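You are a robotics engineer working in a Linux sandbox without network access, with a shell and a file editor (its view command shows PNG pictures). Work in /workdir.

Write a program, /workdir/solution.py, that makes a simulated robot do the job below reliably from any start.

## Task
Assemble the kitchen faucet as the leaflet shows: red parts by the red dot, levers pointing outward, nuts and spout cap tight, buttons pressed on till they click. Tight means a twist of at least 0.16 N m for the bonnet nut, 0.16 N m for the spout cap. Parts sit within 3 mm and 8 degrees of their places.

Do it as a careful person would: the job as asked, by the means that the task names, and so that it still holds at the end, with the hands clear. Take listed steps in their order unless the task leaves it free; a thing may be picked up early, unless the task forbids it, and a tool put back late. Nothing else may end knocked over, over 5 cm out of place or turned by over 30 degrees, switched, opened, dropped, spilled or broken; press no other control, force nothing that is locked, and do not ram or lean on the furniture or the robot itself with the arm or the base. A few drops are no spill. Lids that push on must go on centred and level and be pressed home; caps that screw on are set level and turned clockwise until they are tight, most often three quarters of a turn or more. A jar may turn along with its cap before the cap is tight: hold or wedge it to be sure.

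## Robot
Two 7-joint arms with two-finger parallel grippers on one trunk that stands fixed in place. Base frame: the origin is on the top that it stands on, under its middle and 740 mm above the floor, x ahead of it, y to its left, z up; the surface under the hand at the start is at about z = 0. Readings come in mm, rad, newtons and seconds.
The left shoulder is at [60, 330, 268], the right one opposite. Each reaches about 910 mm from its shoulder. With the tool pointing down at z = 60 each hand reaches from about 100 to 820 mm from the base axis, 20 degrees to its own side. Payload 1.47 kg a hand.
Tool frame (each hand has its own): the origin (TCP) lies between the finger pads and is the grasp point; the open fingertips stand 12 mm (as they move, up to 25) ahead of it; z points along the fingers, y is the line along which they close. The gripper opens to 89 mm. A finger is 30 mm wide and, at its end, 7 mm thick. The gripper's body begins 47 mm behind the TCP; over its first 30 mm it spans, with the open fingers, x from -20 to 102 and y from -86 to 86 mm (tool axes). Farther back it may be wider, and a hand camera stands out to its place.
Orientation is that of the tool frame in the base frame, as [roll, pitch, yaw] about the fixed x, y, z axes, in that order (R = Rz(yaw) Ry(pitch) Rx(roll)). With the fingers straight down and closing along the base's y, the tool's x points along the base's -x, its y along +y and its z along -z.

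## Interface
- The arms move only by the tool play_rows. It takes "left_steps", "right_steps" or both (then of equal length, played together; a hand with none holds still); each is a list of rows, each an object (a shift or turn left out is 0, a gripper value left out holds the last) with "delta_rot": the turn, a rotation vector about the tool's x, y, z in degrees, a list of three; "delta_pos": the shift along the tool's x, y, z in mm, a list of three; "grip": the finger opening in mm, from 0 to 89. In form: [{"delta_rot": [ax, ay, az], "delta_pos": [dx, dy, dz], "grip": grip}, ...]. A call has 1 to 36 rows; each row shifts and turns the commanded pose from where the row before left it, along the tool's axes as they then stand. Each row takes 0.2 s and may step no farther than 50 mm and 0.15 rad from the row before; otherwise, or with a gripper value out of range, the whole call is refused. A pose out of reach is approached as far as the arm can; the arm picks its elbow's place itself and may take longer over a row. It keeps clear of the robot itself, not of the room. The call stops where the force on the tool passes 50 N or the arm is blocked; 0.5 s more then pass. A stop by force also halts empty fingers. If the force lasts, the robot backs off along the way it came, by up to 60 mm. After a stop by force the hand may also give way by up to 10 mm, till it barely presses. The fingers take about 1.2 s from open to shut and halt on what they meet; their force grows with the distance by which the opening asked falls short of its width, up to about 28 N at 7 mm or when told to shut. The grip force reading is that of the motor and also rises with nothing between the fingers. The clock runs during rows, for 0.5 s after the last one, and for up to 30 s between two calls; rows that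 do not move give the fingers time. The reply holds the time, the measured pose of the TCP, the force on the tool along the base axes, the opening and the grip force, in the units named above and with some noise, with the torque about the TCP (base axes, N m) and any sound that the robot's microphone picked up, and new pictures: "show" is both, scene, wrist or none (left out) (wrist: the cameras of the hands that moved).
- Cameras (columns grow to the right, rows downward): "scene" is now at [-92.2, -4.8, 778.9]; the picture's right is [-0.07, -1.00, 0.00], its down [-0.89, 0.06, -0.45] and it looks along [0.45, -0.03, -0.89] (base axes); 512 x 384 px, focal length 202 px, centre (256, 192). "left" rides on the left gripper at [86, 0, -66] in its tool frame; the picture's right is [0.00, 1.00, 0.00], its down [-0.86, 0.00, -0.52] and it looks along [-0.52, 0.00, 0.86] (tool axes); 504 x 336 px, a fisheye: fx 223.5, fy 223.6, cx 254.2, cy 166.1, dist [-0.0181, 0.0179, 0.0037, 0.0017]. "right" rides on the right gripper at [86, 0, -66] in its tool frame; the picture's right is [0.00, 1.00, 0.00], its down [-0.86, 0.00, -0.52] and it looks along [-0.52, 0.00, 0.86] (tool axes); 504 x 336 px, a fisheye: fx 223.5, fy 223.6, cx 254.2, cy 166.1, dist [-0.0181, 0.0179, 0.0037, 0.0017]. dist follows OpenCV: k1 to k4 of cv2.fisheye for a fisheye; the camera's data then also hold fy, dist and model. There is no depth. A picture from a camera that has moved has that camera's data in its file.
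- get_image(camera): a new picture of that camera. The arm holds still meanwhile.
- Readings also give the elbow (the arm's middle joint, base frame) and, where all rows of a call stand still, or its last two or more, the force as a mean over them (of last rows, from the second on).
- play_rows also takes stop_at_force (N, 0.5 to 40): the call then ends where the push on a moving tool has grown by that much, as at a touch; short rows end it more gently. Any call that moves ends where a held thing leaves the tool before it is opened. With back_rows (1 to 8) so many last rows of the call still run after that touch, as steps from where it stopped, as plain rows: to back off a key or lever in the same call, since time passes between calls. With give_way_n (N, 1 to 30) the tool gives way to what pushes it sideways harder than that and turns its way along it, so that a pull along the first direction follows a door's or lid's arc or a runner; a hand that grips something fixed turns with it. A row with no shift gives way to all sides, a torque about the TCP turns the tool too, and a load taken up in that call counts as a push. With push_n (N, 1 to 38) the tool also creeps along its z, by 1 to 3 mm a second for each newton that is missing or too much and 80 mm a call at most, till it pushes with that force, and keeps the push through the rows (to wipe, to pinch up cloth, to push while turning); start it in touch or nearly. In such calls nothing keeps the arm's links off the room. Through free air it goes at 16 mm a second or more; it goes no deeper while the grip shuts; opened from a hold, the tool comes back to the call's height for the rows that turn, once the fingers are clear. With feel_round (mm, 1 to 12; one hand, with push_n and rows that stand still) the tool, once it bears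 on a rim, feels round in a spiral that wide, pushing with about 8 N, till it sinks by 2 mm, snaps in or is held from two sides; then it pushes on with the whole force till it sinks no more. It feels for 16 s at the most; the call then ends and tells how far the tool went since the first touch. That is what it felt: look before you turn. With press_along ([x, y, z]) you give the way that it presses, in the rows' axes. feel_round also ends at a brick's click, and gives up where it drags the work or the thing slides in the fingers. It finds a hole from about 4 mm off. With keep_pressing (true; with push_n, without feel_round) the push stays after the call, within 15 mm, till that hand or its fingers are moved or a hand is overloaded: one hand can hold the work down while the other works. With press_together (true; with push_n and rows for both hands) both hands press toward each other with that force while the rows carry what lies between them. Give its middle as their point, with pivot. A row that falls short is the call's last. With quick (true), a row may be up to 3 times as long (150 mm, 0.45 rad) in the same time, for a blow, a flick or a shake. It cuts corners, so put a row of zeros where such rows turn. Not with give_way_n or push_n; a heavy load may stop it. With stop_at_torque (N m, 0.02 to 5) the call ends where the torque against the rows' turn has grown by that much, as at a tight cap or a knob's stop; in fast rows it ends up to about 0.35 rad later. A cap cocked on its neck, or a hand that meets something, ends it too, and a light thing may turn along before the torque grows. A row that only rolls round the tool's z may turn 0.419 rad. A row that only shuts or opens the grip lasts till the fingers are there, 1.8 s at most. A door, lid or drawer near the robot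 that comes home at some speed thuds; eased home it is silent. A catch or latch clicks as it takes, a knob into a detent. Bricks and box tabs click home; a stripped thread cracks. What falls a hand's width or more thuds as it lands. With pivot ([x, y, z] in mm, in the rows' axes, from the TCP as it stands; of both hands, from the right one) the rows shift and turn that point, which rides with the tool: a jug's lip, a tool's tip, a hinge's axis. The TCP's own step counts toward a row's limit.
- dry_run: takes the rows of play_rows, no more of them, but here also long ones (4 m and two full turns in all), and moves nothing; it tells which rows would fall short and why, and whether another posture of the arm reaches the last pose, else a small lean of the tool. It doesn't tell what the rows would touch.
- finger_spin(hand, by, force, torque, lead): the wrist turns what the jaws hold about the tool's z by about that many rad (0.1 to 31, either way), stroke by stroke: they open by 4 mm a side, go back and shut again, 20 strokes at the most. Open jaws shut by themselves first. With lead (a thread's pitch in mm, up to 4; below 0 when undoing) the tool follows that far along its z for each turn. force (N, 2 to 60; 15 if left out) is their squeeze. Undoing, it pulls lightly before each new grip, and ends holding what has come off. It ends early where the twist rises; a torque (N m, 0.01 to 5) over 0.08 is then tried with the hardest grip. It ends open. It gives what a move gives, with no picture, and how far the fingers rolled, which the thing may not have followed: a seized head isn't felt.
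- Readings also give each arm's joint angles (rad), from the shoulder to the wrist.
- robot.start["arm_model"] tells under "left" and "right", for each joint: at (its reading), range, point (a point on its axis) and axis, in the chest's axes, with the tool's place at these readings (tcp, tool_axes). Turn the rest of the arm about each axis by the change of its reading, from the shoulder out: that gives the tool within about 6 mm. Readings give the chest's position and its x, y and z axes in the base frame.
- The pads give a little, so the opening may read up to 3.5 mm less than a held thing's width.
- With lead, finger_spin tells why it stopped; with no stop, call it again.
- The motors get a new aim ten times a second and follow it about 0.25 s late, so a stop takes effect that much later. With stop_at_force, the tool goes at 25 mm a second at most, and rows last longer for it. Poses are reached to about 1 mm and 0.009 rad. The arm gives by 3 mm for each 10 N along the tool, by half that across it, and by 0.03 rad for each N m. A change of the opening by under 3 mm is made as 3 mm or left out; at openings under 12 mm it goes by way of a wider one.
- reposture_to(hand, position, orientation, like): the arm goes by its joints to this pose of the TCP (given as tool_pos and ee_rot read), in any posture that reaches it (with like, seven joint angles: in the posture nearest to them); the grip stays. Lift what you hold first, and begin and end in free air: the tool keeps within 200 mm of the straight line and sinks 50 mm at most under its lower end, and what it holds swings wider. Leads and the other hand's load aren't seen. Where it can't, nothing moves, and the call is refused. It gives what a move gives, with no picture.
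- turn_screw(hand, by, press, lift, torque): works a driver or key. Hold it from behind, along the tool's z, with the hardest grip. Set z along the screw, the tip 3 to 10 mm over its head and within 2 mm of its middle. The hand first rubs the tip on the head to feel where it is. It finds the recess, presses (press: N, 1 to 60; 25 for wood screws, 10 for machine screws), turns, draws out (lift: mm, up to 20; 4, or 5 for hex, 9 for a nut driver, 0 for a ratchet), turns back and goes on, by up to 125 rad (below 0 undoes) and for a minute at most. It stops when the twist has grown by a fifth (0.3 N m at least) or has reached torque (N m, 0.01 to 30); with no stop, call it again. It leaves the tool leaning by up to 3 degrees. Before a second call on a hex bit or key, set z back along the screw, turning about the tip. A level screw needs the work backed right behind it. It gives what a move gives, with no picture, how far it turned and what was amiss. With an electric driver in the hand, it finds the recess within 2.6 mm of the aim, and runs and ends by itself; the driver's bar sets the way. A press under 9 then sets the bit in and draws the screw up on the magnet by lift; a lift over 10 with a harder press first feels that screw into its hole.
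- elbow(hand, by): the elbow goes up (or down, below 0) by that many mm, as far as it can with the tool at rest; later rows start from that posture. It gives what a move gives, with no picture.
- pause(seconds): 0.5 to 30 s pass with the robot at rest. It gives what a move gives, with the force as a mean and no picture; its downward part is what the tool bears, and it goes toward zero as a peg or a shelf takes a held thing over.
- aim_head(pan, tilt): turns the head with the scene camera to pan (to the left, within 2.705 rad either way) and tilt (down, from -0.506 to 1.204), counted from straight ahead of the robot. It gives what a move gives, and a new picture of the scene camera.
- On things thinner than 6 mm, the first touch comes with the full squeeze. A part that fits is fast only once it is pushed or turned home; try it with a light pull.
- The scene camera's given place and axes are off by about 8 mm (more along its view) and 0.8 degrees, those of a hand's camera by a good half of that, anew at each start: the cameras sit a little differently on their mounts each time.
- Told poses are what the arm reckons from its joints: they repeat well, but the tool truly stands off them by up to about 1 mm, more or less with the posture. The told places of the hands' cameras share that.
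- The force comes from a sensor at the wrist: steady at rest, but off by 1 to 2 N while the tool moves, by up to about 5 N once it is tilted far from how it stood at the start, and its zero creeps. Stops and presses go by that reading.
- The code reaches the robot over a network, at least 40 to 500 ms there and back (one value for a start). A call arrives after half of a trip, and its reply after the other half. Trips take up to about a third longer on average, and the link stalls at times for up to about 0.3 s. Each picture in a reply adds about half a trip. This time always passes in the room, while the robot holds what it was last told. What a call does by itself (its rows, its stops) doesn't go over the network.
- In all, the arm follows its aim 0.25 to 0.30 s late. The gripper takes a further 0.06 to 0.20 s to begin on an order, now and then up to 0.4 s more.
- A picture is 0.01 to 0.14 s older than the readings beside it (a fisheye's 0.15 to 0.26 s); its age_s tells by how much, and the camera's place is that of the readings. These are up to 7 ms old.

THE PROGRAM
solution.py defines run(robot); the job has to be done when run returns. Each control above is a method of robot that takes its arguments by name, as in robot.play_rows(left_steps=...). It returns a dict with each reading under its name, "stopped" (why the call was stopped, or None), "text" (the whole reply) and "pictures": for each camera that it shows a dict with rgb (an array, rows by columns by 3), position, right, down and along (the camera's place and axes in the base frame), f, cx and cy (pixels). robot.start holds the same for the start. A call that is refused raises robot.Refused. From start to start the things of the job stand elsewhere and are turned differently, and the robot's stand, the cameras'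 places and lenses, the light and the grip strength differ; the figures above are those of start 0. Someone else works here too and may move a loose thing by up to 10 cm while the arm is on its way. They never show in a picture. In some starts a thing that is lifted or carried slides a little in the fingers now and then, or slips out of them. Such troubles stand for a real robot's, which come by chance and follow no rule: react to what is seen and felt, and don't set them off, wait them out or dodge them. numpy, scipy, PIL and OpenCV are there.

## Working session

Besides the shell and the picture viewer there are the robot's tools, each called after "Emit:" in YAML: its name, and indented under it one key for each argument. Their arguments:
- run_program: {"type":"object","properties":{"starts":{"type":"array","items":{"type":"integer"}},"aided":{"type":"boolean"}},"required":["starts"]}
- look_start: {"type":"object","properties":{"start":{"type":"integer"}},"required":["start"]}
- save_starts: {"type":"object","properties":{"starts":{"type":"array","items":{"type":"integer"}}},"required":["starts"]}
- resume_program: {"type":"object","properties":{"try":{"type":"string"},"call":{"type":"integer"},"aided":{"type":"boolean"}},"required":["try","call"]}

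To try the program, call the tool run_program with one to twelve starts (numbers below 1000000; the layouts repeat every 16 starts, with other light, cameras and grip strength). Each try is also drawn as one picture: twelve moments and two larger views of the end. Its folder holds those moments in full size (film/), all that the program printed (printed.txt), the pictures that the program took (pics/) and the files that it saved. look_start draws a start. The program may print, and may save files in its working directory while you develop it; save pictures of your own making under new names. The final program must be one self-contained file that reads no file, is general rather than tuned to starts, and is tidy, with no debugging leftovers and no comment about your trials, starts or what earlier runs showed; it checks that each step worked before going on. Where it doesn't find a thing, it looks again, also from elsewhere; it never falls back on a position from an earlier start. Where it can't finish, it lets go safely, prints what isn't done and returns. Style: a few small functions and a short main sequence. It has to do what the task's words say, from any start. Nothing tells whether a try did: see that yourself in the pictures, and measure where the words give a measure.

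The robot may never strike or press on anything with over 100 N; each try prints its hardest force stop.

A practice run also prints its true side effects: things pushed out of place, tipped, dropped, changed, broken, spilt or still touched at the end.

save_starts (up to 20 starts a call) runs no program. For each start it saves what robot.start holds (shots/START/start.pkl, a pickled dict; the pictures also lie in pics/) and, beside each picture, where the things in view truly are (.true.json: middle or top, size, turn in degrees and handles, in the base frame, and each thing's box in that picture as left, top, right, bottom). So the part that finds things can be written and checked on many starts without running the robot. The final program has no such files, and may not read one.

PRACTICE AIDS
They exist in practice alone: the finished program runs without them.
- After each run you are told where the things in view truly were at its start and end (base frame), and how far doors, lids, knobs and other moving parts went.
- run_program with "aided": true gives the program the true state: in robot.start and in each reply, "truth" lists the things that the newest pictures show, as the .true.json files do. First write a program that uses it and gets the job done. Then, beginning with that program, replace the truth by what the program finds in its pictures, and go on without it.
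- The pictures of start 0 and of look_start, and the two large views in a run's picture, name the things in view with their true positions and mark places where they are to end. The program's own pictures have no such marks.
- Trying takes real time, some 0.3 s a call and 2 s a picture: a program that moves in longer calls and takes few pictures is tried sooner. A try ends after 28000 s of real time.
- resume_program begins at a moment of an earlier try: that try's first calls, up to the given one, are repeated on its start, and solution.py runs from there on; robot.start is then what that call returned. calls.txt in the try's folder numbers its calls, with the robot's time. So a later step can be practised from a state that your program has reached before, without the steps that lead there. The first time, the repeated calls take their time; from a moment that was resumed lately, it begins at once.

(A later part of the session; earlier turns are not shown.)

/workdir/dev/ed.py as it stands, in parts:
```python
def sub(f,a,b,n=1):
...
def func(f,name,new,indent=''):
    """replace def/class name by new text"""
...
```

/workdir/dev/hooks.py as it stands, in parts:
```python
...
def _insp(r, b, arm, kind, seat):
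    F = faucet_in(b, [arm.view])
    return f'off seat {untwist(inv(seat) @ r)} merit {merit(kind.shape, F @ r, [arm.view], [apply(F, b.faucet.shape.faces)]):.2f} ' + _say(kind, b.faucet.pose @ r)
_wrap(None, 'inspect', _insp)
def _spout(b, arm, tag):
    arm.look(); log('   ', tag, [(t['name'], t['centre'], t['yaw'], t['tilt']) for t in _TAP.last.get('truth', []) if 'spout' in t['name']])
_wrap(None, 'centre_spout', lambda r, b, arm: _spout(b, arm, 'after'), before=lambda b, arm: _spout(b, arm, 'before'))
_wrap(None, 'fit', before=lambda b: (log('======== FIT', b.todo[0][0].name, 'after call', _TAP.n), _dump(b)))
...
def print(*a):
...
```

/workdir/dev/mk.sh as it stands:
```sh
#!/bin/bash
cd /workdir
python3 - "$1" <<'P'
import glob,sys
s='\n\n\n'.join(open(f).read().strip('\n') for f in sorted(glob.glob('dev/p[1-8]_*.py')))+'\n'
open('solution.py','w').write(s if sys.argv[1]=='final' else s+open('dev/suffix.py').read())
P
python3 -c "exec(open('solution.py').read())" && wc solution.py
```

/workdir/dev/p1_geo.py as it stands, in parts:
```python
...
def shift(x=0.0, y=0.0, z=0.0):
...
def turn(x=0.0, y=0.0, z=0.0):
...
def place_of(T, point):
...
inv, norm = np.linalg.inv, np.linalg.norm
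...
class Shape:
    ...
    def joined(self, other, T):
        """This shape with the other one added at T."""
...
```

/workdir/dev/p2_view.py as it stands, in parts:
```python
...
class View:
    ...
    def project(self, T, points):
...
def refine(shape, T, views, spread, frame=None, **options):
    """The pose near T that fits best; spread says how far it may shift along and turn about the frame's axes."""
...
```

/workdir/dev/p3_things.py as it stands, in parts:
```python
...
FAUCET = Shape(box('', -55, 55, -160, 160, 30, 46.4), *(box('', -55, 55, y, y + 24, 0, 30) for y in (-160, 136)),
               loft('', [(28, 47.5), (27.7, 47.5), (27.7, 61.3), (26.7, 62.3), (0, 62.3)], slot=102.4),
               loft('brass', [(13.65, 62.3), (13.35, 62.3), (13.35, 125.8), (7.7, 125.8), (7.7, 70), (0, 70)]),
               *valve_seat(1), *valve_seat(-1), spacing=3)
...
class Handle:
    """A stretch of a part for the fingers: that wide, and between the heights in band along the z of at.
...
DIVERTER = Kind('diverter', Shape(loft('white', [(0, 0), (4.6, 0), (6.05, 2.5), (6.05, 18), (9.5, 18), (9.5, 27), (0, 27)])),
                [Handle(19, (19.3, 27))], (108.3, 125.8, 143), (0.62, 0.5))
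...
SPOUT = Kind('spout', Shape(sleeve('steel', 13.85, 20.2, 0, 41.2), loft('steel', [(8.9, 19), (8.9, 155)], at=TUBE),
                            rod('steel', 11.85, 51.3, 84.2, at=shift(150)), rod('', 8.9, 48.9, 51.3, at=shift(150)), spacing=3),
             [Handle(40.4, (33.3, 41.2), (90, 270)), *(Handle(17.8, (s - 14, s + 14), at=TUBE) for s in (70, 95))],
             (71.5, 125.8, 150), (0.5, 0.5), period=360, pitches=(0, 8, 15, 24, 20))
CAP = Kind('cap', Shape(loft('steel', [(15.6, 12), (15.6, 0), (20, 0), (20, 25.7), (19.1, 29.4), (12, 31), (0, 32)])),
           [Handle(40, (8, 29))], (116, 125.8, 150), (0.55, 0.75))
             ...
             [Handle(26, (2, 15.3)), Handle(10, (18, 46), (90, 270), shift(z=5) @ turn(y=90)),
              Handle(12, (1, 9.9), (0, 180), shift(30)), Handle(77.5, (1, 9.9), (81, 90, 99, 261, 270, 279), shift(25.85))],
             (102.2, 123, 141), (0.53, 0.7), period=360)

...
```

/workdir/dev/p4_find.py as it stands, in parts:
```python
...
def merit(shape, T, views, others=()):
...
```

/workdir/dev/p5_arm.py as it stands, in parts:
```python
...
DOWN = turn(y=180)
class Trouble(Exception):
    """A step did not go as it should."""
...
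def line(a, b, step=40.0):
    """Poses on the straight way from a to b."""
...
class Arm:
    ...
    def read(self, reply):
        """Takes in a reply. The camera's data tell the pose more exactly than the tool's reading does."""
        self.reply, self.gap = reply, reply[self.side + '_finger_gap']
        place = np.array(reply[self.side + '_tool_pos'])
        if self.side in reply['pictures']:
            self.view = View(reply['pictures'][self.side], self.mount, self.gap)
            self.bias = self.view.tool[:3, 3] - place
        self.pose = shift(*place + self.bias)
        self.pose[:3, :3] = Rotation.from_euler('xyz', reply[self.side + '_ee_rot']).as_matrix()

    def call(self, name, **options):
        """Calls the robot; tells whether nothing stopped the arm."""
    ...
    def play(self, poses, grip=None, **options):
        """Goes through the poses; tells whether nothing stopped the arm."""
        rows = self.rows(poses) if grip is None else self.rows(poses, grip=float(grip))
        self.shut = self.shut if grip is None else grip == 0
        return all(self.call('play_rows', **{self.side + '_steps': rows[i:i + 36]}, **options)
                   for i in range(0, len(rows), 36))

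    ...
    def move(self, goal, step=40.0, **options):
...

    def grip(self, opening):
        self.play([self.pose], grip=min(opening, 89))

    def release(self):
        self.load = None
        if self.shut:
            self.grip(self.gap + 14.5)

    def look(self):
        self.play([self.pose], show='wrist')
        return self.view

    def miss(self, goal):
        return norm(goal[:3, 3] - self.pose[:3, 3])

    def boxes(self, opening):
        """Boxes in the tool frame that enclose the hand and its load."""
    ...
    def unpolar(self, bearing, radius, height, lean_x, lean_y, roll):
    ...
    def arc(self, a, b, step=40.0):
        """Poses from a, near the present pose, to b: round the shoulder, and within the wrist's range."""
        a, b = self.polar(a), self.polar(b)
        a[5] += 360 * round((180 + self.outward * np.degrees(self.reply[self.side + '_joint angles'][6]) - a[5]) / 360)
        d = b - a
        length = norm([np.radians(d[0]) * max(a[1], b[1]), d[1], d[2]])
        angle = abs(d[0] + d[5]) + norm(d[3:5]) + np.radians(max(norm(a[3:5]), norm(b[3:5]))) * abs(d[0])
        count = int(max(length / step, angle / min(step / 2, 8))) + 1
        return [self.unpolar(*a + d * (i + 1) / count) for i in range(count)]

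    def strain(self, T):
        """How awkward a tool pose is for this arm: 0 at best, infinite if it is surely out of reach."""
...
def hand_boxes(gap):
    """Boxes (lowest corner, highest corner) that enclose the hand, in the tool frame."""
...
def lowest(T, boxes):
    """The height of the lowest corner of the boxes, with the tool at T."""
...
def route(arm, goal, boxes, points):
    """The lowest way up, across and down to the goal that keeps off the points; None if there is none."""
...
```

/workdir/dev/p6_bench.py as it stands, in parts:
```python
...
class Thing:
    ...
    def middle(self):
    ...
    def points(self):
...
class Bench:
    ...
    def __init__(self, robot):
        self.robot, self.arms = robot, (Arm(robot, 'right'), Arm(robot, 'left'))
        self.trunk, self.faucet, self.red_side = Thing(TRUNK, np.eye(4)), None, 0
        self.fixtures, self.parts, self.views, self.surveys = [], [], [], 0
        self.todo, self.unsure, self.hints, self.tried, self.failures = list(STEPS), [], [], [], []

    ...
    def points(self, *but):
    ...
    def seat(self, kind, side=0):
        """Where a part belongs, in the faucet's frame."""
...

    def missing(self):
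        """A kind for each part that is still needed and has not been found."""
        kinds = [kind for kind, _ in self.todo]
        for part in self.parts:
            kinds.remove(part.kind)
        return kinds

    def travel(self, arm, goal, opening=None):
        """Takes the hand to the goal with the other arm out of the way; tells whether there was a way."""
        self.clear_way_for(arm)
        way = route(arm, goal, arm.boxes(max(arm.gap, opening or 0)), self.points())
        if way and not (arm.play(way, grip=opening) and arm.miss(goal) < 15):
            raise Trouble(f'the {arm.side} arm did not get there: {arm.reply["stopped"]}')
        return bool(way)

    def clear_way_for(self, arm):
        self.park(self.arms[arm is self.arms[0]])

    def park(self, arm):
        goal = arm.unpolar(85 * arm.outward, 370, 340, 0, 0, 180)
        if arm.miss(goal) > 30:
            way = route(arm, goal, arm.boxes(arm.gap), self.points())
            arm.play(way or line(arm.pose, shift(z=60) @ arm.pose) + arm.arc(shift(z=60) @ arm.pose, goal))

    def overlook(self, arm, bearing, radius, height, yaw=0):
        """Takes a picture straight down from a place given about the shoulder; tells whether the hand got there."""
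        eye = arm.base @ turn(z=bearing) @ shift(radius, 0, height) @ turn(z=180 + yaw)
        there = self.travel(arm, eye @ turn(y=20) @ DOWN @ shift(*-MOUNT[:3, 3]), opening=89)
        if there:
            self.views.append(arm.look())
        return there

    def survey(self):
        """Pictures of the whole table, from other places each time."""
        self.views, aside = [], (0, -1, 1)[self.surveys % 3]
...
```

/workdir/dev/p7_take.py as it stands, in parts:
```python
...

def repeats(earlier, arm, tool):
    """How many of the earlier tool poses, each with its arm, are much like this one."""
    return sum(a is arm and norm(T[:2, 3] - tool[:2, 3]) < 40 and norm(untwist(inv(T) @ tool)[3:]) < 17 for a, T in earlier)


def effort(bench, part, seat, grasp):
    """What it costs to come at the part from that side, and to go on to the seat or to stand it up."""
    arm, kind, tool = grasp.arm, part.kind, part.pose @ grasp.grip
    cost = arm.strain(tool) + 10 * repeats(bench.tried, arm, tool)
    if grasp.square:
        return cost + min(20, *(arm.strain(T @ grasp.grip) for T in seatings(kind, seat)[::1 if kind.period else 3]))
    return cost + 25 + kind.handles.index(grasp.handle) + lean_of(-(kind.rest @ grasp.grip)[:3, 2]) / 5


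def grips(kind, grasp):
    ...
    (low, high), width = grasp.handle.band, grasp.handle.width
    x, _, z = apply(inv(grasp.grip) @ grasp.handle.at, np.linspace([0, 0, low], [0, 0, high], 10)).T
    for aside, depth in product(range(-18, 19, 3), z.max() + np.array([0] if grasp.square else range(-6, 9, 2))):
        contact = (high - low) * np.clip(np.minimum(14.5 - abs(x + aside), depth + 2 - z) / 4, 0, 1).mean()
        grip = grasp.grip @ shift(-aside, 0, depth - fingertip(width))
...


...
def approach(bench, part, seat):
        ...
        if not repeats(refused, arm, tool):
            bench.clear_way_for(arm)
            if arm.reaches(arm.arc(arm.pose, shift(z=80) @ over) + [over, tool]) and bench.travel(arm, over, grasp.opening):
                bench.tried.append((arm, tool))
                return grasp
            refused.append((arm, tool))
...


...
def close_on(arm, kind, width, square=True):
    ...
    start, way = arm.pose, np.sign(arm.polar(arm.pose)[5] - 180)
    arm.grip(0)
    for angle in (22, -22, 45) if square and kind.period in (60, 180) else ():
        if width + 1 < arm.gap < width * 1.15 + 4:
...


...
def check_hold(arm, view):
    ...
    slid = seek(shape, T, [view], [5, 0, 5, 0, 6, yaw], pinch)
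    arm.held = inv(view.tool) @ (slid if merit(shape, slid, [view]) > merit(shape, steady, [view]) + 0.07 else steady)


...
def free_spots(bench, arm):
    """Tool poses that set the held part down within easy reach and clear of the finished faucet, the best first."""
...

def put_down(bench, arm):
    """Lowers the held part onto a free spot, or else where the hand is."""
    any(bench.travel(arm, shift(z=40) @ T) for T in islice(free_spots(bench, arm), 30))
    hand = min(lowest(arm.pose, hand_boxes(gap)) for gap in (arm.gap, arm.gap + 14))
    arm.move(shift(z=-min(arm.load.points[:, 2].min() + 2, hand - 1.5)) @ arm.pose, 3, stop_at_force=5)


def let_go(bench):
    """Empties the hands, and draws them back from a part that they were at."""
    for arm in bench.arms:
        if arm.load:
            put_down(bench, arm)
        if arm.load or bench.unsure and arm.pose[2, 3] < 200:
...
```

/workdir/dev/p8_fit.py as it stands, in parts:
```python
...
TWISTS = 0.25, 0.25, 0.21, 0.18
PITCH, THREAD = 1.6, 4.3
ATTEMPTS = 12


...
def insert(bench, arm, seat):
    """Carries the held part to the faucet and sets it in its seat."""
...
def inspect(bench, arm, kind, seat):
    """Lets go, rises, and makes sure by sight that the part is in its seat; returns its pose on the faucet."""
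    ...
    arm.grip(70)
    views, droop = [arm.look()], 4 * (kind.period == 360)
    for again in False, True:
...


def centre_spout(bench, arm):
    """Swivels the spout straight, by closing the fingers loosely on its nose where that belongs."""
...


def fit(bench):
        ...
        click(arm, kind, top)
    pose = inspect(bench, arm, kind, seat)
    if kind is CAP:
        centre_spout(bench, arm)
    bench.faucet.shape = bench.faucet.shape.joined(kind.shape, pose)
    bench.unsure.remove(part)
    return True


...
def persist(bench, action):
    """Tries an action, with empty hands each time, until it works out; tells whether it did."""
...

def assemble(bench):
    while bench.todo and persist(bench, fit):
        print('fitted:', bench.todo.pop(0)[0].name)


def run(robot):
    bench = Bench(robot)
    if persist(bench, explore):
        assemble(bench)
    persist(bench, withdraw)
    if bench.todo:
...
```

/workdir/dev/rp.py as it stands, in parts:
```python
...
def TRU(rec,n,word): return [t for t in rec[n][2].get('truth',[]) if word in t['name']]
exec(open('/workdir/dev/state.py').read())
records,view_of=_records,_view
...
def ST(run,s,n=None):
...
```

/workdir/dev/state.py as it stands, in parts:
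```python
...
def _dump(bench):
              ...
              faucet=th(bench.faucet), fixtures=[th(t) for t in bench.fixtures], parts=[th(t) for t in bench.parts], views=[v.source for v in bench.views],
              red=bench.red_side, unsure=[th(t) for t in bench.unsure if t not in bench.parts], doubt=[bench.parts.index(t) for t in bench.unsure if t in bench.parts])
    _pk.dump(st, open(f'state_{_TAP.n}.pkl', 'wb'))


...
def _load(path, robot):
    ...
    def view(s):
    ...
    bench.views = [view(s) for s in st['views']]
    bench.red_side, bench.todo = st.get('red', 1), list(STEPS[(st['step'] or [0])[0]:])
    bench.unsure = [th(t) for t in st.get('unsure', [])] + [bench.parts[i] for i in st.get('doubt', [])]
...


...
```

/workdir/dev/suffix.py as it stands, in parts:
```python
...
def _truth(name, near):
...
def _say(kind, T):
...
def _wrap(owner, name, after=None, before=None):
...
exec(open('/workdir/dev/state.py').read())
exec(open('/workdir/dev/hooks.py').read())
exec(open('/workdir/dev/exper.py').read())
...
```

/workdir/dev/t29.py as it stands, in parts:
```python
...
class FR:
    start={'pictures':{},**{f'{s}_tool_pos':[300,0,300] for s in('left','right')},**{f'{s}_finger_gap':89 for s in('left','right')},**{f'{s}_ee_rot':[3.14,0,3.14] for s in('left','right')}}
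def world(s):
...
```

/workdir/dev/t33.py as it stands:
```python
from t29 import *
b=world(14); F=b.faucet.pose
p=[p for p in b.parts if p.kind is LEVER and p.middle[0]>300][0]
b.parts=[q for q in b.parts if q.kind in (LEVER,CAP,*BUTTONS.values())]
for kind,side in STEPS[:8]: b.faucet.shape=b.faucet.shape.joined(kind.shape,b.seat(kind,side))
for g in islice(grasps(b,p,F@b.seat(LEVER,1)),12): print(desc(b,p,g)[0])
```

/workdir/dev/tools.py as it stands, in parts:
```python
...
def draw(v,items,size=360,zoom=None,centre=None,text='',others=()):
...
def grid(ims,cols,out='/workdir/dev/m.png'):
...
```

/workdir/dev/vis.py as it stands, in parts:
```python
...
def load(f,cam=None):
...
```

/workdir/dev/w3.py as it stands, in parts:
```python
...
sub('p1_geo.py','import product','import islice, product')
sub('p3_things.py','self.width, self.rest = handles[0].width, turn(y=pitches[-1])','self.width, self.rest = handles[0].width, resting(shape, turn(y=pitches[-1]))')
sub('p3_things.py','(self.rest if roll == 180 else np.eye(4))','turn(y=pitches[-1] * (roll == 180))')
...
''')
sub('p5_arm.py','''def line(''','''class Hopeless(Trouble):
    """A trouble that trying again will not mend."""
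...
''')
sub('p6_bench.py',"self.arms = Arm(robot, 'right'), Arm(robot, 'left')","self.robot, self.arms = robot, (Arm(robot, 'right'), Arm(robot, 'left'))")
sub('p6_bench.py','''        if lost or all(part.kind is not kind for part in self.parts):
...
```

```bash
cd /workdir/dev; cat > t38.py <<'E'
from rp import *
ims=[]
for s,ns in ((11,(484,487,489)),(14,(383,386))):
    b=ST(24,s,ns[0])
    for n in ns:
        v=b.V(n); t=[t for t in v.reply['truth'] if 'diverter' in t['name']][0]
        T=shift(*t['centre'])@shift(*-DIVERTER.shape.middle)
        T=refine(DIVERTER.shape,T,[v],[1,1,.3,1,1,0])
        ims+=[draw(v,[(DIVERTER.shape,T)],size=260,zoom=3.2,text=f'{n} {merit(DIVERTER.shape,T,[v]):.2f}'),draw(v,[],size=260,zoom=3.2,centre=v.project(T,DIVERTER.shape.middle[None])[0])]
grid(ims,4)
E
python3 t38.py
```

```text
(no output)
```

View /workdir/dev/m.png

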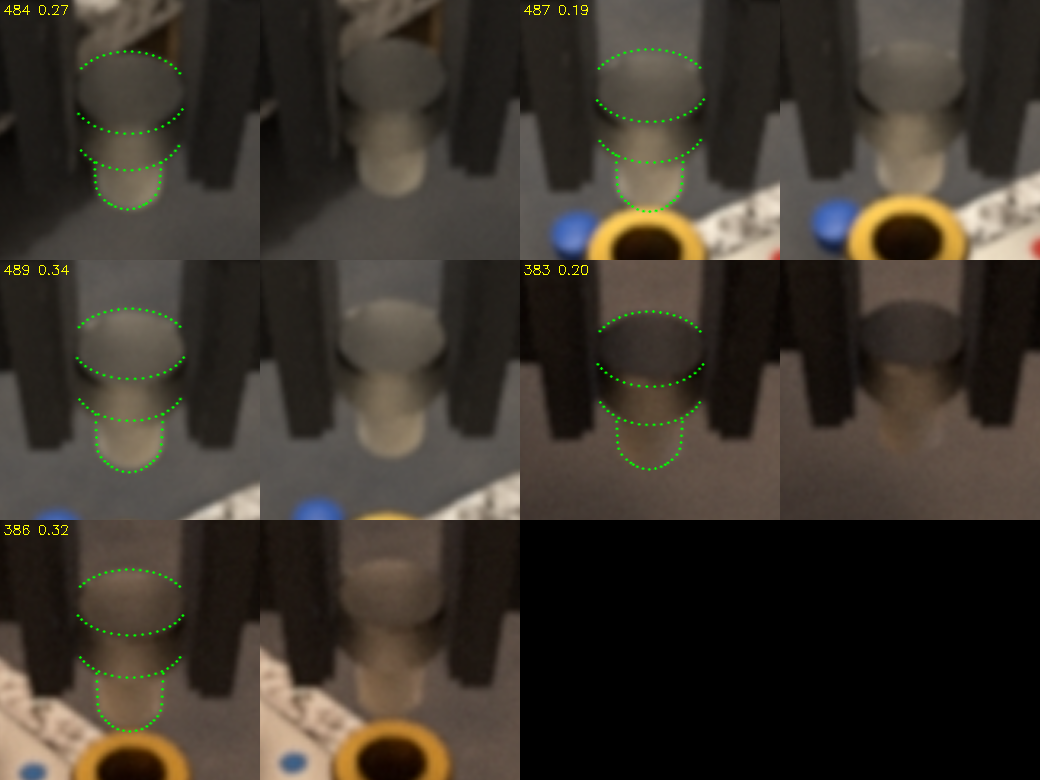

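```bash
cd /workdir/dev; cat > exper.py <<'E'
def _startno(): return int(_os.getcwd().split('start')[-1])


def _experiment():
    return None
E
cat > /tmp/e.py <<'E'
import sys; sys.path.insert(0,'/workdir/dev')
from ed import *
# ---- arm
sub('p5_arm.py',"""        self.reply, self.gap = reply, reply[self.side + '_finger_gap']
""","""        self.reply, self.gap = reply, reply[self.side + '_finger_gap']
        self.joints = np.degrees(reply[self.side + '_joint angles'])
""")
sub('p5_arm.py',"self.outward * np.degrees(self.reply[self.side + '_joint angles'][6])","self.outward * self.joints[6]")
sub('p5_arm.py',"""        self.shut = self.shut if grip is None else grip == 0
""","")
func('p5_arm.py','grip','''
    def grip(self, opening):
        self.play([self.pose], grip=np.clip(opening, 0, 89))

    def squeeze(self, width):
        """Grips with the full force, but not so far that empty fingers would stretch into the table."""
        self.shut = True
        self.grip(width - 14)
''','    ')
func('p5_arm.py','release','''
    def release(self):
        self.load = None
        if self.shut:
            self.grip(self.gap + 14.5)
        self.shut = False

    def reposture(self, goal):
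        """Goes to the goal by the joints, and ends with the elbow up and the wrist in the middle of its range."""
        orientation = Rotation.from_matrix(goal[:3, :3]).as_euler('xyz')
        self.call('reposture_to', hand=self.side, position=goal[:3, 3].tolist(), orientation=orientation.tolist(),
                  like=[0, -0.4, 0, 2, 0, 1.5, 0])
''','    ')
# ---- bench
func('p6_bench.py','travel','''
    def travel(self, arm, goal, opening=None):
        """Takes the hand to the goal with the other arm out of the way; tells whether there was a way."""
        def plan():
            return route(arm, goal, arm.boxes(max(arm.gap, opening or 0)), self.points())

        self.clear_way_for(arm)
        way = plan() or self.unwind(arm) and plan()
        if way and not (arm.play(way, grip=opening) and arm.miss(goal) < 15):
            raise Trouble(f'the {arm.side} arm did not get there: {arm.reply["stopped"]}')
        return bool(way)

    def retreat(self, arm, bearing, height):
        """Takes the hand up to a place high above everything, as far as its posture allows."""
        goal = arm.unpolar(bearing, 370, height, 0, 0, 180)
        if arm.miss(goal) > 30:
            up = shift(z=np.clip(height - arm.pose[2, 3], 0, 150)) @ arm.pose
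            arm.play(route(arm, goal, arm.boxes(arm.gap), self.points()) or line(arm.pose, up) + arm.arc(up, goal))
        return goal

    def unwind(self, arm):
        """Gives an arm a fresh posture if its joints have wound themselves up; tells whether they had."""
        wound = max(abs(arm.joints[[2, 4]])) > 35
        if wound:
            arm.reposture(self.retreat(arm, 0, 380))
        return wound
''','    ')
func('p6_bench.py','park','''
    def park(self, arm):
        self.retreat(arm, 85 * arm.outward, 340)
''','    ')
sub('p6_bench.py',"self.fixtures, self.parts, self.views, self.surveys = [], [], [], 0","self.fixtures, self.parts, self.fitted, self.views, self.surveys = [], [], {}, [], 0")
sub('p6_bench.py',"""    def missing(self):""",'''    def add(self, step, pose):
        """Makes a fitted part, at that pose in the faucet's frame, a piece of the faucet."""
        self.fitted[step], self.faucet.shape = pose, FAUCET
        for (kind, _), T in self.fitted.items():
            self.faucet.shape = self.faucet.shape.joined(kind.shape, T)

    def missing(self):''')
# ---- take
sub('p3_things.py',"""              Handle(12, (1, 9.9), (0, 180), shift(30)), Handle(77.5, (1, 9.9), (81, 90, 99, 261, 270, 279), shift(25.85))],""",
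"""              Handle(12, (1, 9.9), (0, 180), shift(30)),
              *(Handle(77.5, (1, 9.9), (90, 270), turn(z=yaw) @ shift(25.85)) for yaw in (0, -3.5, 3.5))],""")
sub('p7_take.py',"cost + 25 + kind.handles.index(grasp.handle) +","cost + 25 + min(kind.handles.index(grasp.handle), 3) +")
sub('p7_take.py',"cost = arm.strain(tool) + 10 * repeats(bench.tried, arm, tool)","cost = arm.strain(tool) + 10 * repeats(bench.tried, arm, tool) + 2 * sum(a is arm for a, _ in bench.tried)")
sub('p7_take.py',"""product(range(-18, 19, 3), z.max()""","""product(np.arange(-18, 19, 1.5), z.max()""")
sub('p7_take.py',"np.clip(np.minimum(14.5 - abs(x + aside), depth + 2 - z) / 4, 0, 1).mean()","np.clip(np.minimum((13.5 - abs(x + aside)) / 3, (depth + 2 - z) / 4), 0, 1).mean()")
sub('p7_take.py',"""            bench.clear_way_for(arm)
            if arm.reaches""","""            bench.clear_way_for(arm)
            if arm.miss(over) > 60:
                bench.unwind(arm)
            if arm.reaches""")
sub('p7_take.py',"""    arm.grip(0)
    for angle""","""    arm.squeeze(width)
    for angle""")
sub('p7_take.py',"""            arm.grip(0)
    if abs""","""            arm.squeeze(width)
    if abs""")
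sub('p7_take.py',"""    arm.held = inv(view.tool) @ (slid if merit(shape, slid, [view]) > merit(shape, steady, [view]) + 0.07 else steady)""",
"""    doubt = 0.05 + 0.01 * norm(slid[:3, 3] - steady[:3, 3])
    arm.held = inv(view.tool) @ (slid if merit(shape, slid, [view]) > max(merit(shape, steady, [view]), 0.33) + doubt else steady)""")
func('p7_take.py','put_down','''
def put_down(bench, arm):
    """Lowers the held part onto a free spot, or else where the hand is."""
    refused = []
    for T in free_spots(bench, arm):
        if not repeats(refused, arm, T, 150):
            if len(refused) == 25 or bench.travel(arm, shift(z=40) @ T):
                break
            refused.append((arm, T))
    hand = min(lowest(arm.pose, hand_boxes(gap)) for gap in (arm.gap, arm.gap + 14))
    arm.move(shift(z=-min(arm.load.points[:, 2].min() + 2, hand - 1.5)) @ arm.pose, 3, stop_at_force=5)
''')
sub('p7_take.py',"def repeats(earlier, arm, tool):","def repeats(earlier, arm, tool, within=40):")
sub('p7_take.py',"norm(T[:2, 3] - tool[:2, 3]) < 40 and","norm(T[:2, 3] - tool[:2, 3]) < within and")
# ---- fit
func('p8_fit.py','centre_spout','''
def swivel_spout(bench, arm):
    """Sets the spout a little short of straight, as the cap will drag it on; the fingers close loosely on its nose."""
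    pose = bench.seat(SPOUT) @ turn(z=DRAG) @ turn(y=DROOP)
    nose = bench.faucet.pose @ shift(*place_of(pose, [150, 0, 90]))
    for tool in sorted((nose @ turn(z=DRAG + yaw) @ DOWN for yaw in (0, 180)), key=arm.strain):
        if bench.travel(arm, shift(z=40) @ tool, opening=80):
            if arm.move(tool, 5, stop_at_force=8):
                arm.grip(25)
                arm.grip(60)
                bench.add((SPOUT, 0), pose)
            arm.move(shift(z=40) @ tool)
            return
''')
sub('p8_fit.py',"PITCH, THREAD = 1.6, 4.3\n","PITCH, THREAD = 1.6, 4.3\nDROOP, DRAG = 4.0, 2.5\n")
sub('p8_fit.py',"droop = [arm.look()], 4 * (kind.period == 360)","droop = [arm.look()], DROOP * (kind.period == 360)")
sub('p8_fit.py',"""    pose = inspect(bench, arm, kind, seat)
    if kind is CAP:
        centre_spout(bench, arm)
    bench.faucet.shape = bench.faucet.shape.joined(kind.shape, pose)
    bench.unsure.remove(part)
    return True
""","""    bench.add(bench.todo[0], inspect(bench, arm, kind, seat))
    bench.unsure.remove(part)
    return True
""")
E
python3 /tmp/e.py; grep -n "def fit" -A32 p8_fit.py
```

```text
162:def fit(bench):
163-    """One try at the next step; tells whether it is done. A part that cannot be fitted as it is held stays in the hand."""
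164-    kind, seat = bench.todo[0][0], bench.seat(*bench.todo[0])
165-    place = bench.faucet.pose @ seat
166-    part = bench.locate(kind, place)
167-    grasp = take(bench, obstacle(bench, part, place) or part, place)
168-    arm, ready = grasp.arm, grasp.square and grasp.arm.load is part
169-    if not (ready and sits(part, place)):
170-        lift(arm)
171-        if not ready or lean_of(-arm.held[:3, 2]) > 10:
172-            return False
173-        insert(bench, arm, seat)
174-    seat = shift(z=-THREAD if kind in (NUT, CAP) else -(kind in BUTTONS.values())) @ seat
175-    top = np.r_[part.pose[:2, 3], seat[2, 3] + kind.shape.points[:, 2].max()]
176-    if kind in (NUT, CAP):
177-        screw(arm, kind, top)
178-    if kind in BUTTONS.values():
179-        click(arm, kind, top)
180-    bench.add(bench.todo[0], inspect(bench, arm, kind, seat))
181-    bench.unsure.remove(part)
182-    return True
183-
184-
185-# ---------------------------------------------------------------- the job
186-
187-
188-def explore(bench):
189-    bench.survey()
190-    bench.find_faucet()
191-    bench.find_fixtures()
192-    bench.study_faucet()
193-    bench.find_parts(SPOUT)
194-    return True
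```

```bash
cd /workdir/dev; cat > /tmp/e.py <<'E'
import sys; sys.path.insert(0,'/workdir/dev')
from ed import *
func('p8_fit.py','swivel_spout','''
def swivel_spout(bench):
    """Sets the spout a little short of straight, as the cap will drag it on; the fingers close loosely on its nose."""
    pose = bench.seat(SPOUT) @ turn(z=DRAG) @ turn(y=DROOP)
    tools = [bench.faucet.pose @ shift(*place_of(pose, [150, 0, 90])) @ turn(z=DRAG + yaw) @ DOWN for yaw in (0, 180)]
    for arm, tool in sorted(product(bench.arms, tools), key=lambda pair: pair[0].strain(pair[1])):
        if bench.travel(arm, shift(z=40) @ tool, opening=80):
            if arm.move(tool, 5, stop_at_force=8):
                arm.grip(25)
                arm.grip(60)
                bench.add((SPOUT, 0), pose)
            arm.move(shift(z=40) @ tool)
            break
    return True
''')
func('p8_fit.py','assemble','''
def assemble(bench):
    while bench.todo and persist(bench, fit):
        kind, _ = bench.todo.pop(0)
        print('fitted:', kind.name)
        if kind is SPOUT:
            persist(bench, swivel_spout)
        if kind is CAP:
            bench.add((SPOUT, 0), bench.seat(SPOUT))  # the cap has drawn the spout level
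''')
sub('hooks.py',"""_wrap(None, 'centre_spout', lambda r, b, arm: _spout(b, arm, 'after'), before=lambda b, arm: _spout(b, arm, 'before'))""",
"""_wrap(None, 'swivel_spout', lambda r, b: _spout(b, min(b.arms, key=lambda a: a.pose[2, 3]), 'swivelled'))
_wrap(Bench, 'unwind', lambda r, b, arm: f'{r} {arm.side}')""")
sub('hooks.py',"""+ _say(kind, b.faucet.pose @ r)
""","""+ _say(kind, b.faucet.pose @ r) + (' SPOUT ' + _truth('swivel spout', np.zeros(3)) if kind is CAP else '')
""")
sub('state.py',"red=bench.red_side,","red=bench.red_side, fitted=[(k.name, s, T) for (k, s), T in bench.fitted.items()],")
sub('state.py',"    bench.red_side, bench.todo =","    bench.fitted = {(C[k], s): T for k, s, T in st.get('fitted', [])}\n    bench.red_side, bench.todo =")
sub('t29.py',"'pictures':{},","'pictures':{},'left_joint angles':[0]*7,'right_joint angles':[0]*7,")
E
python3 /tmp/e.py; ./mk.sh; python3 t33.py; (python3 t29.py q 0 1 2 3 4 5 6 7 > o1.txt & python3 t29.py q 8 9 10 11 12 13 14 15 > o2.txt; wait; cat o1.txt o2.txt)
```

```text
 1590  9604 75393 solution.py
lever [333.  -7.] sq=False h=4 left r=426 lean=0 roll=56 strain=1.9 room=2.3 open=9 off=[-12.   25.8  17.6] low=1.0
lever [333.  -7.] sq=False h=4 right r=414 lean=0 roll=313 strain=2.2 room=2.3 open=9 off=[-12.   25.8  17.6] low=1.0
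lever [333.  -7.] sq=False h=4 left r=427 lean=10 roll=56 strain=2.9 room=2.7 open=12 off=[-6.6 25.8 21.5] low=1.1
lever [333.  -7.] sq=False h=4 right r=415 lean=10 roll=313 strain=3.2 room=2.7 open=12 off=[-6.6 25.8 21.5] low=1.1
0:
   bell [268. 303.] sq=False h=0 left r=213 lean=10 roll=173 strain=1.9 room=9.0 open=18 off=[ 4.2 -0.  43.8] low=18.5 [0.5s]
   OBSTACLE for spout: lever [ 145. -169.    8.]
   lever [ 185. -110.] sq=True h=0 right r=244 lean=0 roll=124 strain=3.0 room=9.0 open=18 off=[ 0.   0.  27.2] low=2.0 [0.3s]
   lever [ 145. -169.] sq=False h=0 right r=207 lean=20 roll=151 strain=2.1 room=9.0 open=18 off=[ 3.  0. 33.] low=3.1 [0.5s]
   red button [ 202. -262.] sq=False h=0 right r=158 lean=20 roll=170 strain=5.0 room=7.8 open=18 off=[ 9.8  0.  29.2] low=1.7 [0.5s]
   blue button [ 178. -219.] sq=False h=0 right r=163 lean=20 roll=182 strain=4.3 room=9.0 open=18 off=[ 9.8 -0.  29.2] low=1.7 [0.4s]  [5s]
1:
   blue cartridge [246. 204.] sq=True h=0 left r=225 lean=0 roll=214 strain=4.5 room=9.0 open=18 off=[ 0.  -0.  62.6] low=37.5 [0.2s]
   nut [ 66. 103.] sq=True h=0 left r=227 lean=0 roll=312 strain=9.1 room=9.0 open=18 off=[ 0.   0.  27.2] low=2.5 [0.2s]
   bell [242. 310.] sq=False h=0 left r=190 lean=20 roll=186 strain=2.0 room=9.0 open=18 off=[ 8.2 -0.  43.1] low=16.4 [0.4s]
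   spout [ 510. -388.] sq=True h=0 right r=462 lean=20 roll=190 strain=2.0 room=9.0 open=18 off=[ 0.  -0.  57.4] low=27.2 [13.4s]
   lever [464. -53.  10.] NONE [12.1s]
   red button [ 131. -193.] sq=False h=0 right r=155 lean=20 roll=178 strain=5.4 room=9.0 open=18 off=[ 9.8 -0.  29.2] low=1.7 [0.4s]  [29s]
2:
   red cartridge [137. 124.] sq=True h=0 left r=220 lean=0 roll=156 strain=6.1 room=9.0 open=18 off=[ 0.   0.  62.6] low=37.5 [0.2s]
   OBSTACLE for spout: blue button [ 239. -342.    6.]
   spout [ 342. -517.] sq=True h=0 right r=347 lean=23 roll=162 strain=2.3 room=9.0 open=18 off=[ 0.   0.  57.4] low=25.1 [33.5s]
   cap [ 325. -163.   16.] NONE [65.0s]
   lever [ 103. -453.] sq=False h=0 right r=133 lean=30 roll=216 strain=6.1 room=9.0 open=18 off=[ 5.8  0.  32.9] low=1.9 [0.6s]
   red button [ 160. -311.] sq=False h=0 right r=110 lean=40 roll=184 strain=4.3 room=9.0 open=18 off=[13.3  0.  28.8] low=1.3 [0.5s]
   blue button [ 239. -342.] sq=False h=0 right r=180 lean=20 roll=184 strain=2.2 room=9.0 open=18 off=[ 9.8 -0.  29.2] low=1.7 [0.3s]  [102s]
3:
   red cartridge [188. 190.] sq=False h=0 left r=195 lean=20 roll=223 strain=2.4 room=9.0 open=18 off=[15.1  0.  66.3] low=38.6 [0.3s]
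   bell [91. 50.] sq=True h=0 right r=390 lean=0 roll=141 strain=7.1 room=6.0 open=18 off=[-12.  -0.  38.] low=15.0 [0.9s]
   OBSTACLE for spout: lever [283.  -1.   8.]
   spout [ 439. -373.] sq=True h=0 right r=424 lean=21 roll=230 strain=2.4 room=9.0 open=18 off=[ 0.  -0.  57.4] low=29.5 [9.8s]
   lever [283.  -1.] sq=False h=0 left r=400 lean=50 roll=211 strain=6.5 room=9.0 open=18 off=[-15.6   0.   30.4] low=3.5 [16.1s]
   red button [ 179. -305.] sq=False h=0 right r=125 lean=30 roll=183 strain=5.5 room=9.0 open=18 off=[12.3 -0.  29. ] low=1.7 [0.4s]
   blue button [ 144. -235.] sq=False h=0 right r=131 lean=30 roll=177 strain=4.8 room=9.0 open=18 off=[12.3 -0.  29. ] low=1.7 [0.4s]  [30s]
4:
   red cartridge [108. 139.] sq=False h=0 left r=205 lean=20 roll=196 strain=3.1 room=9.0 open=18 off=[15.1  0.  66.3] low=38.6 [0.2s]
   nut [182. 220.] sq=False h=0 left r=172 lean=20 roll=177 strain=3.2 room=9.0 open=18 off=[ 3.  -0.  31.1] low=1.7 [0.1s]
   spout [ 477. -230.] sq=True h=0 right r=489 lean=20 roll=277 strain=3.1 room=9.0 open=18 off=[ 0.  -0.  57.4] low=28.3 [0.7s]
   lever [  61. -198.] sq=False h=0 right r=121 lean=40 roll=158 strain=6.3 room=9.0 open=18 off=[11.6  0.  30.7] low=1.7 [0.4s]
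   lever [ 185. -328.] sq=False h=0 right r=128 lean=30 roll=215 strain=6.6 room=9.0 open=18 off=[ 5.8  0.  32.9] low=1.9 [0.6s]  [5s]
5:
   blue cartridge [215. 297.] sq=False h=0 left r=167 lean=20 roll=191 strain=3.9 room=9.0 open=18 off=[15.1 -0.  66.3] low=38.6 [0.2s]
   nut [232. 219.] sq=False h=0 left r=209 lean=10 roll=205 strain=2.9 room=9.0 open=18 off=[ 1.5 -0.  31.2] low=4.0 [0.1s]
   nut [78. 61.] sq=False h=0 left r=266 lean=10 roll=295 strain=5.4 room=7.7 open=18 off=[-4.5 -0.  31.2] low=2.9 [0.7s]
   bell [282. 371.] sq=True h=0 left r=226 lean=0 roll=185 strain=4.2 room=9.0 open=18 off=[ 0. -0. 38.] low=15.0 [0.4s]
   OBSTACLE for spout: lever [ 220. -173.    8.]
   spout [ 438. -330.] sq=True h=0 right r=398 lean=1 roll=160 strain=0.1 room=9.0 open=18 off=[ 0.   0.  57.4] low=44.9 [5.4s]
   lever [ 220. -173.] sq=False h=0 right r=207 lean=10 roll=197 strain=2.9 room=9.0 open=18 off=[ 4.5 -0.  33.1] low=6.0 [0.4s]
   red button [ 132. -211.] sq=False h=0 right r=143 lean=30 roll=181 strain=3.3 room=9.0 open=18 off=[12.3  0.  29. ] low=1.7 [0.3s]
   blue button [294. -32.] sq=False h=0 left r=440 lean=20 roll=133 strain=5.1 room=7.2 open=18 off=[-2.2 -0.  33.2] low=1.4 [10.2s]  [20s]
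6:
   nut [204. 338.] sq=False h=0 left r=154 lean=30 roll=180 strain=3.0 room=7.3 open=18 off=[ 7.4  0.  30.9] low=1.3 [0.1s]
   ring [105.  63.] sq=True h=0 left r=271 lean=0 roll=275 strain=3.1 room=6.7 open=18 off=[-3.   0.  25.8] low=2.0 [0.4s]
   OBSTACLE for spout: red button [ 182. -193.    6.]
   spout [ 495. -380.] sq=True h=0 right r=381 lean=24 roll=70 strain=3.9 room=9.0 open=18 off=[ 0.  -0.  57.4] low=37.7 [0.6s]
   lever [ 159. -405.] sq=False h=0 right r=138 lean=30 roll=162 strain=4.3 room=9.0 open=18 off=[ 5.8 -0.  32.9] low=1.9 [0.5s]
   red button [ 182. -193.] sq=False h=0 right r=184 lean=20 roll=177 strain=2.0 room=9.0 open=18 off=[ 9.8 -0.  29.2] low=1.7 [0.4s]
   blue button [ 151. -235.] sq=False h=0 right r=135 lean=30 roll=179 strain=4.3 room=9.0 open=18 off=[12.3 -0.  29. ] low=1.7 [0.4s]  [4s]
7:
   blue cartridge [ 328. -193.] sq=False h=1 right r=293 lean=0 roll=148 strain=0.1 room=6.9 open=18 off=[ 9.  -0.  43.7] low=18.5 [7.5s]
   nut [189. 165.] sq=False h=0 left r=213 lean=10 roll=197 strain=2.1 room=9.0 open=18 off=[ 1.5 -0.  31.2] low=4.0 [0.1s]
   bell [588.  55.] sq=True h=0 right r=653 lean=0 roll=189 strain=4.5 room=9.0 open=18 off=[ 0. -0. 38.] low=15.0 [0.4s]
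   ring [228. 232.] sq=False h=0 left r=198 lean=10 roll=180 strain=3.7 room=9.0 open=18 off=[ 1.  -0.  27.8] low=1.4 [0.4s]
   OBSTACLE for spout: cap [ 193. -238.   16.]
   spout [ 351. -513.] sq=True h=0 right r=376 lean=20 roll=213 strain=2.1 room=9.0 open=18 off=[ 0.  -0.  57.4] low=27.2 [9.9s]
   cap [ 193. -238.] sq=False h=0 right r=169 lean=30 roll=133 strain=3.3 room=7.9 open=18 off=[ 9.3 -0.  37.1] low=8.1 [1.2s]
   lever [ 298. -137.] sq=False h=0 left r=505 lean=60 roll=172 strain=6.0 room=4.5 open=9 off=[-22.5   0.   30.2] low=8.6 [17.7s]
   red button [ 298. -294.] sq=True h=0 right r=240 lean=0 roll=141 strain=2.7 room=7.5 open=18 off=[ 1.5  0.  27.3] low=2.0 [0.4s]
   blue button [ 197. -150.] sq=True h=0 right r=218 lean=0 roll=156 strain=5.3 room=5.6 open=18 off=[ 9.  -0.  27.3] low=2.0 [0.5s]  [39s]
8:
   nut [162. 205.] sq=False h=0 left r=169 lean=20 roll=199 strain=4.0 room=9.0 open=18 off=[ 3.  -0.  31.1] low=1.7 [0.1s]
   bell [518. 126.] sq=True h=0 right r=646 lean=0 roll=193 strain=4.2 room=9.0 open=18 off=[ 0. -0. 38.] low=15.0 [0.5s]
   lever [ 111. -452.] sq=False h=0 right r=129 lean=40 roll=218 strain=4.2 room=9.0 open=18 off=[13.1 -0.  30.7] low=2.7 [0.6s]
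   red button [ 215. -416.] sq=False h=0 right r=178 lean=20 roll=179 strain=2.4 room=9.0 open=18 off=[ 9.8  0.  29.2] low=1.7 [0.3s]
   blue button [ 270. -223.] sq=True h=0 right r=236 lean=0 roll=94 strain=3.9 room=7.7 open=18 off=[-3.  -0.  27.3] low=2.0 [0.6s]  [5s]
9:
   blue cartridge [ 92. 110.] sq=True h=0 left r=223 lean=0 roll=168 strain=6.9 room=9.0 open=18 off=[ 0.   0.  62.6] low=37.5 [0.2s]
   nut [189. 155.] sq=True h=0 left r=217 lean=0 roll=157 strain=5.4 room=9.0 open=18 off=[ 0.  -0.  27.2] low=2.5 [0.1s]
   diverter [329.  -1.] sq=True h=0 right r=421 lean=0 roll=309 strain=2.0 room=7.1 open=18 off=[-6.   0.  44.6] low=19.3 [0.9s]
   OBSTACLE for spout: lever [ 238. -286.    8.]
   spout [ 444. -447.] sq=True h=0 right r=458 lean=21 roll=295 strain=3.7 room=9.0 open=18 off=[ 0.  -0.  57.4] low=29.7 [12.2s]
   cap [ 277. -175.] sq=False h=0 right r=261 lean=20 roll=73 strain=4.8 room=4.5 open=9 off=[-5.7 -0.  33.7] low=1.7 [21.1s]
   lever [ 238. -286.] sq=False h=0 right r=167 lean=20 roll=180 strain=3.8 room=7.9 open=18 off=[ 3.  0. 33.] low=3.1 [0.4s]
   blue button [ 282. -370.] sq=True h=0 right r=226 lean=0 roll=190 strain=4.3 room=9.0 open=18 off=[ 0.   0.  27.3] low=2.0 [0.3s]  [37s]
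10:
   red cartridge [ 324. -130.] sq=True h=0 left r=532 lean=0 roll=103 strain=1.4 room=3.4 open=9 off=[-12.    0.   62.6] low=37.5 [0.3s]
   diverter [177. 181.] sq=False h=0 left r=197 lean=20 roll=186 strain=2.0 room=9.0 open=18 off=[ 7.9  0.  43.4] low=14.4 [0.3s]
   ring [248. 319.] sq=False h=0 left r=192 lean=10 roll=183 strain=4.5 room=9.0 open=18 off=[ 1.  -0.  27.8] low=1.4 [0.6s]
   lever [294.  27.] sq=True h=0 right r=440 lean=0 roll=296 strain=1.7 room=1.7 open=9 off=[-9.  -0.  27.2] low=2.0 [0.8s]
   lever [438. 288.] sq=False h=4 left r=379 lean=38 roll=195 strain=3.8 room=4.8 open=12 off=[  4.3 -25.8  17.1] low=1.5 [4.4s]
   red button [ 262. -392.] sq=False h=0 right r=215 lean=10 roll=182 strain=1.6 room=9.0 open=18 off=[ 1.2 -0.  29.2] low=1.4 [0.3s]
   blue button [ 249. -284.] sq=False h=0 right r=198 lean=10 roll=181 strain=3.7 room=9.0 open=18 off=[ 1.2  0.  29.2] low=1.4 [0.4s]  [11s]
11:
   nut [240. 186.] sq=True h=0 left r=230 lean=0 roll=188 strain=3.7 room=9.0 open=18 off=[ 0.  -0.  27.2] low=2.5 [0.1s]
   bell [189. 268.] sq=False h=0 left r=153 lean=30 roll=176 strain=3.0 room=9.0 open=18 off=[12.  0. 42.] low=14.7 [0.5s]
   ring [260. 378.] sq=False h=0 left r=209 lean=10 roll=181 strain=2.3 room=9.0 open=18 off=[ 1.   0.  27.8] low=1.4 [0.5s]
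   OBSTACLE for spout: lever [217. -82.   8.]
   spout [ 443. -434.] sq=False h=2 right r=359 lean=23 roll=153 strain=2.4 room=3.7 open=9 off=[113.   -6.7  47.8] low=10.4 [17.7s]
   lever [217. -82.] sq=False h=2 right r=280 lean=0 roll=202 strain=0.1 room=4.3 open=18 off=[40.5  0.  28.2] low=3.0 [5.7s]
   lever [ 279. -280.] sq=True h=0 right r=234 lean=0 roll=231 strain=3.6 room=9.0 open=18 off=[ 0.   0.  27.2] low=2.0 [0.3s]
   red button [ 144. -228.] sq=False h=0 right r=136 lean=30 roll=175 strain=4.2 room=9.0 open=18 off=[12.3 -0.  29. ] low=1.6 [0.4s]
   blue button [301. -25.] sq=False h=0 right r=390 lean=30 roll=233 strain=3.7 room=3.4 open=9 off=[13.8 -0.  29. ] low=2.4 [14.7s]  [41s]
12:
   blue cartridge [148. 179.] sq=False h=0 left r=181 lean=20 roll=148 strain=4.2 room=9.0 open=18 off=[15.1  0.  66.3] low=38.6 [0.3s]
   bell [ 181. -169.] sq=False h=0 right r=205 lean=10 roll=187 strain=3.0 room=9.0 open=18 off=[ 4.2 -0.  43.8] low=18.5 [0.5s]
   ring [111.  51.] sq=True h=0 left r=284 lean=0 roll=259 strain=2.6 room=8.0 open=18 off=[-6.   0.  25.8] low=2.0 [0.7s]
   OBSTACLE for spout: lever [ 184. -306.    8.]
   lever [ 184. -306.] sq=False h=0 right r=128 lean=40 roll=317 strain=6.7 room=9.0 open=18 off=[-17.6  -0.   30.7] low=5.6 [1.5s]
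   lever [ 290. -595.] sq=True h=0 right r=371 lean=0 roll=109 strain=0.6 room=9.0 open=18 off=[-1.5  0.  27.2] low=2.0 [0.4s]
   red button [ 180. -481.] sq=False h=0 right r=197 lean=10 roll=186 strain=3.9 room=9.0 open=18 off=[ 1.2 -0.  29.2] low=1.4 [0.4s]
   blue button [ 231. -422.] sq=False h=0 right r=198 lean=10 roll=178 strain=3.8 room=9.0 open=18 off=[ 1.2  0.  29.2] low=1.4 [0.4s]  [7s]
13:
   blue cartridge [183. 313.] sq=False h=0 left r=136 lean=30 roll=187 strain=4.2 room=9.0 open=18 off=[22.1 -0.  61.5] low=34.9 [0.2s]
   nut [86. -5.] sq=False h=1 left r=337 lean=20 roll=261 strain=4.0 room=8.9 open=18 off=[ 4.1 -0.  30.5] low=1.8 [2.2s]
   nut [ 86. 113.] sq=True h=0 right r=444 lean=0 roll=196 strain=12.8 room=9.0 open=18 off=[ 0.   0.  27.2] low=2.5 [0.1s]
   bell [  53. -102.] sq=True h=0 right r=228 lean=0 roll=149 strain=7.3 room=6.3 open=18 off=[ 0. -0. 38.] low=15.0 [0.6s]
   OBSTACLE for spout: cap [ 251. -315.   16.]
   spout [ 337. -432.] sq=True h=0 right r=292 lean=1 roll=176 strain=0.1 room=9.0 open=18 off=[ 0.   0.  57.4] low=45.2 [5.7s]
   cap [ 251. -315.] sq=False h=0 right r=197 lean=20 roll=147 strain=2.1 room=9.0 open=18 off=[ 6.3 -0.  37.7] low=9.6 [0.8s]
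   lever [ 162. -247.] sq=False h=0 right r=110 lean=40 roll=319 strain=8.6 room=9.0 open=18 off=[-17.6  -0.   30.7] low=5.6 [1.4s]
   red button [ 194. -344.] sq=False h=0 right r=138 lean=30 roll=200 strain=4.4 room=9.0 open=18 off=[12.3 -0.  29. ] low=1.7 [0.5s]
   blue button [ 148. -143.] sq=False h=0 right r=204 lean=40 roll=97 strain=12.4 room=7.2 open=18 off=[-11.8  -0.   30.8] low=1.9 [7.1s]  [20s]
14:
   nut [192. 235.] sq=False h=0 left r=169 lean=20 roll=207 strain=4.4 room=9.0 open=18 off=[ 3.  -0.  31.1] low=1.7 [0.2s]
   nut [200. 312.] sq=False h=0 left r=149 lean=30 roll=158 strain=3.1 room=9.0 open=18 off=[ 7.4  0.  30.9] low=1.3 [0.2s]
   ring [ 89. 107.] sq=True h=0 left r=225 lean=0 roll=188 strain=6.7 room=9.0 open=18 off=[ 0.  -0.  25.8] low=2.0 [0.3s]
   OBSTACLE for spout: lever [333.  -7.   8.]
   spout [ 502. -328.] sq=True h=0 right r=497 lean=1 roll=234 strain=0.5 room=9.0 open=18 off=[ 0.  -0.  57.4] low=33.5 [23.1s]
   lever [333.  -7.   8.] NONE [29.8s]
   red button [ 263. -274.] sq=False h=0 right r=215 lean=10 roll=180 strain=1.7 room=9.0 open=18 off=[ 1.2  0.  29.2] low=1.4 [0.2s]
   blue button [ 240. -328.] sq=False h=0 right r=181 lean=20 roll=179 strain=2.1 room=9.0 open=18 off=[ 9.8 -0.  29.2] low=1.7 [0.3s]  [56s]
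15:
   nut [118.  50.] sq=True h=0 right r=385 lean=0 roll=92 strain=6.3 room=7.0 open=18 off=[-4.5 -0.  27.2] low=2.5 [0.2s]
   OBSTACLE for spout: lever [ 283. -223.    8.]
   lever [ 283. -223.] sq=False h=0 right r=231 lean=20 roll=99 strain=3.4 room=8.9 open=18 off=[ 6.  0. 33.] low=4.2 [3.1s]
   lever [  99. -511.] sq=False h=0 right r=175 lean=20 roll=155 strain=3.5 room=9.0 open=18 off=[ 6. -0. 33.] low=4.2 [0.4s]
   red button [ 187. -353.] sq=False h=0 right r=133 lean=30 roll=176 strain=4.6 room=9.0 open=18 off=[12.3  0.  29. ] low=1.7 [0.4s]
   blue button [ 147. -254.] sq=False h=0 right r=119 lean=30 roll=155 strain=7.1 room=9.0 open=18 off=[12.3 -0.  29. ] low=1.7 [0.6s]  [9s]
```

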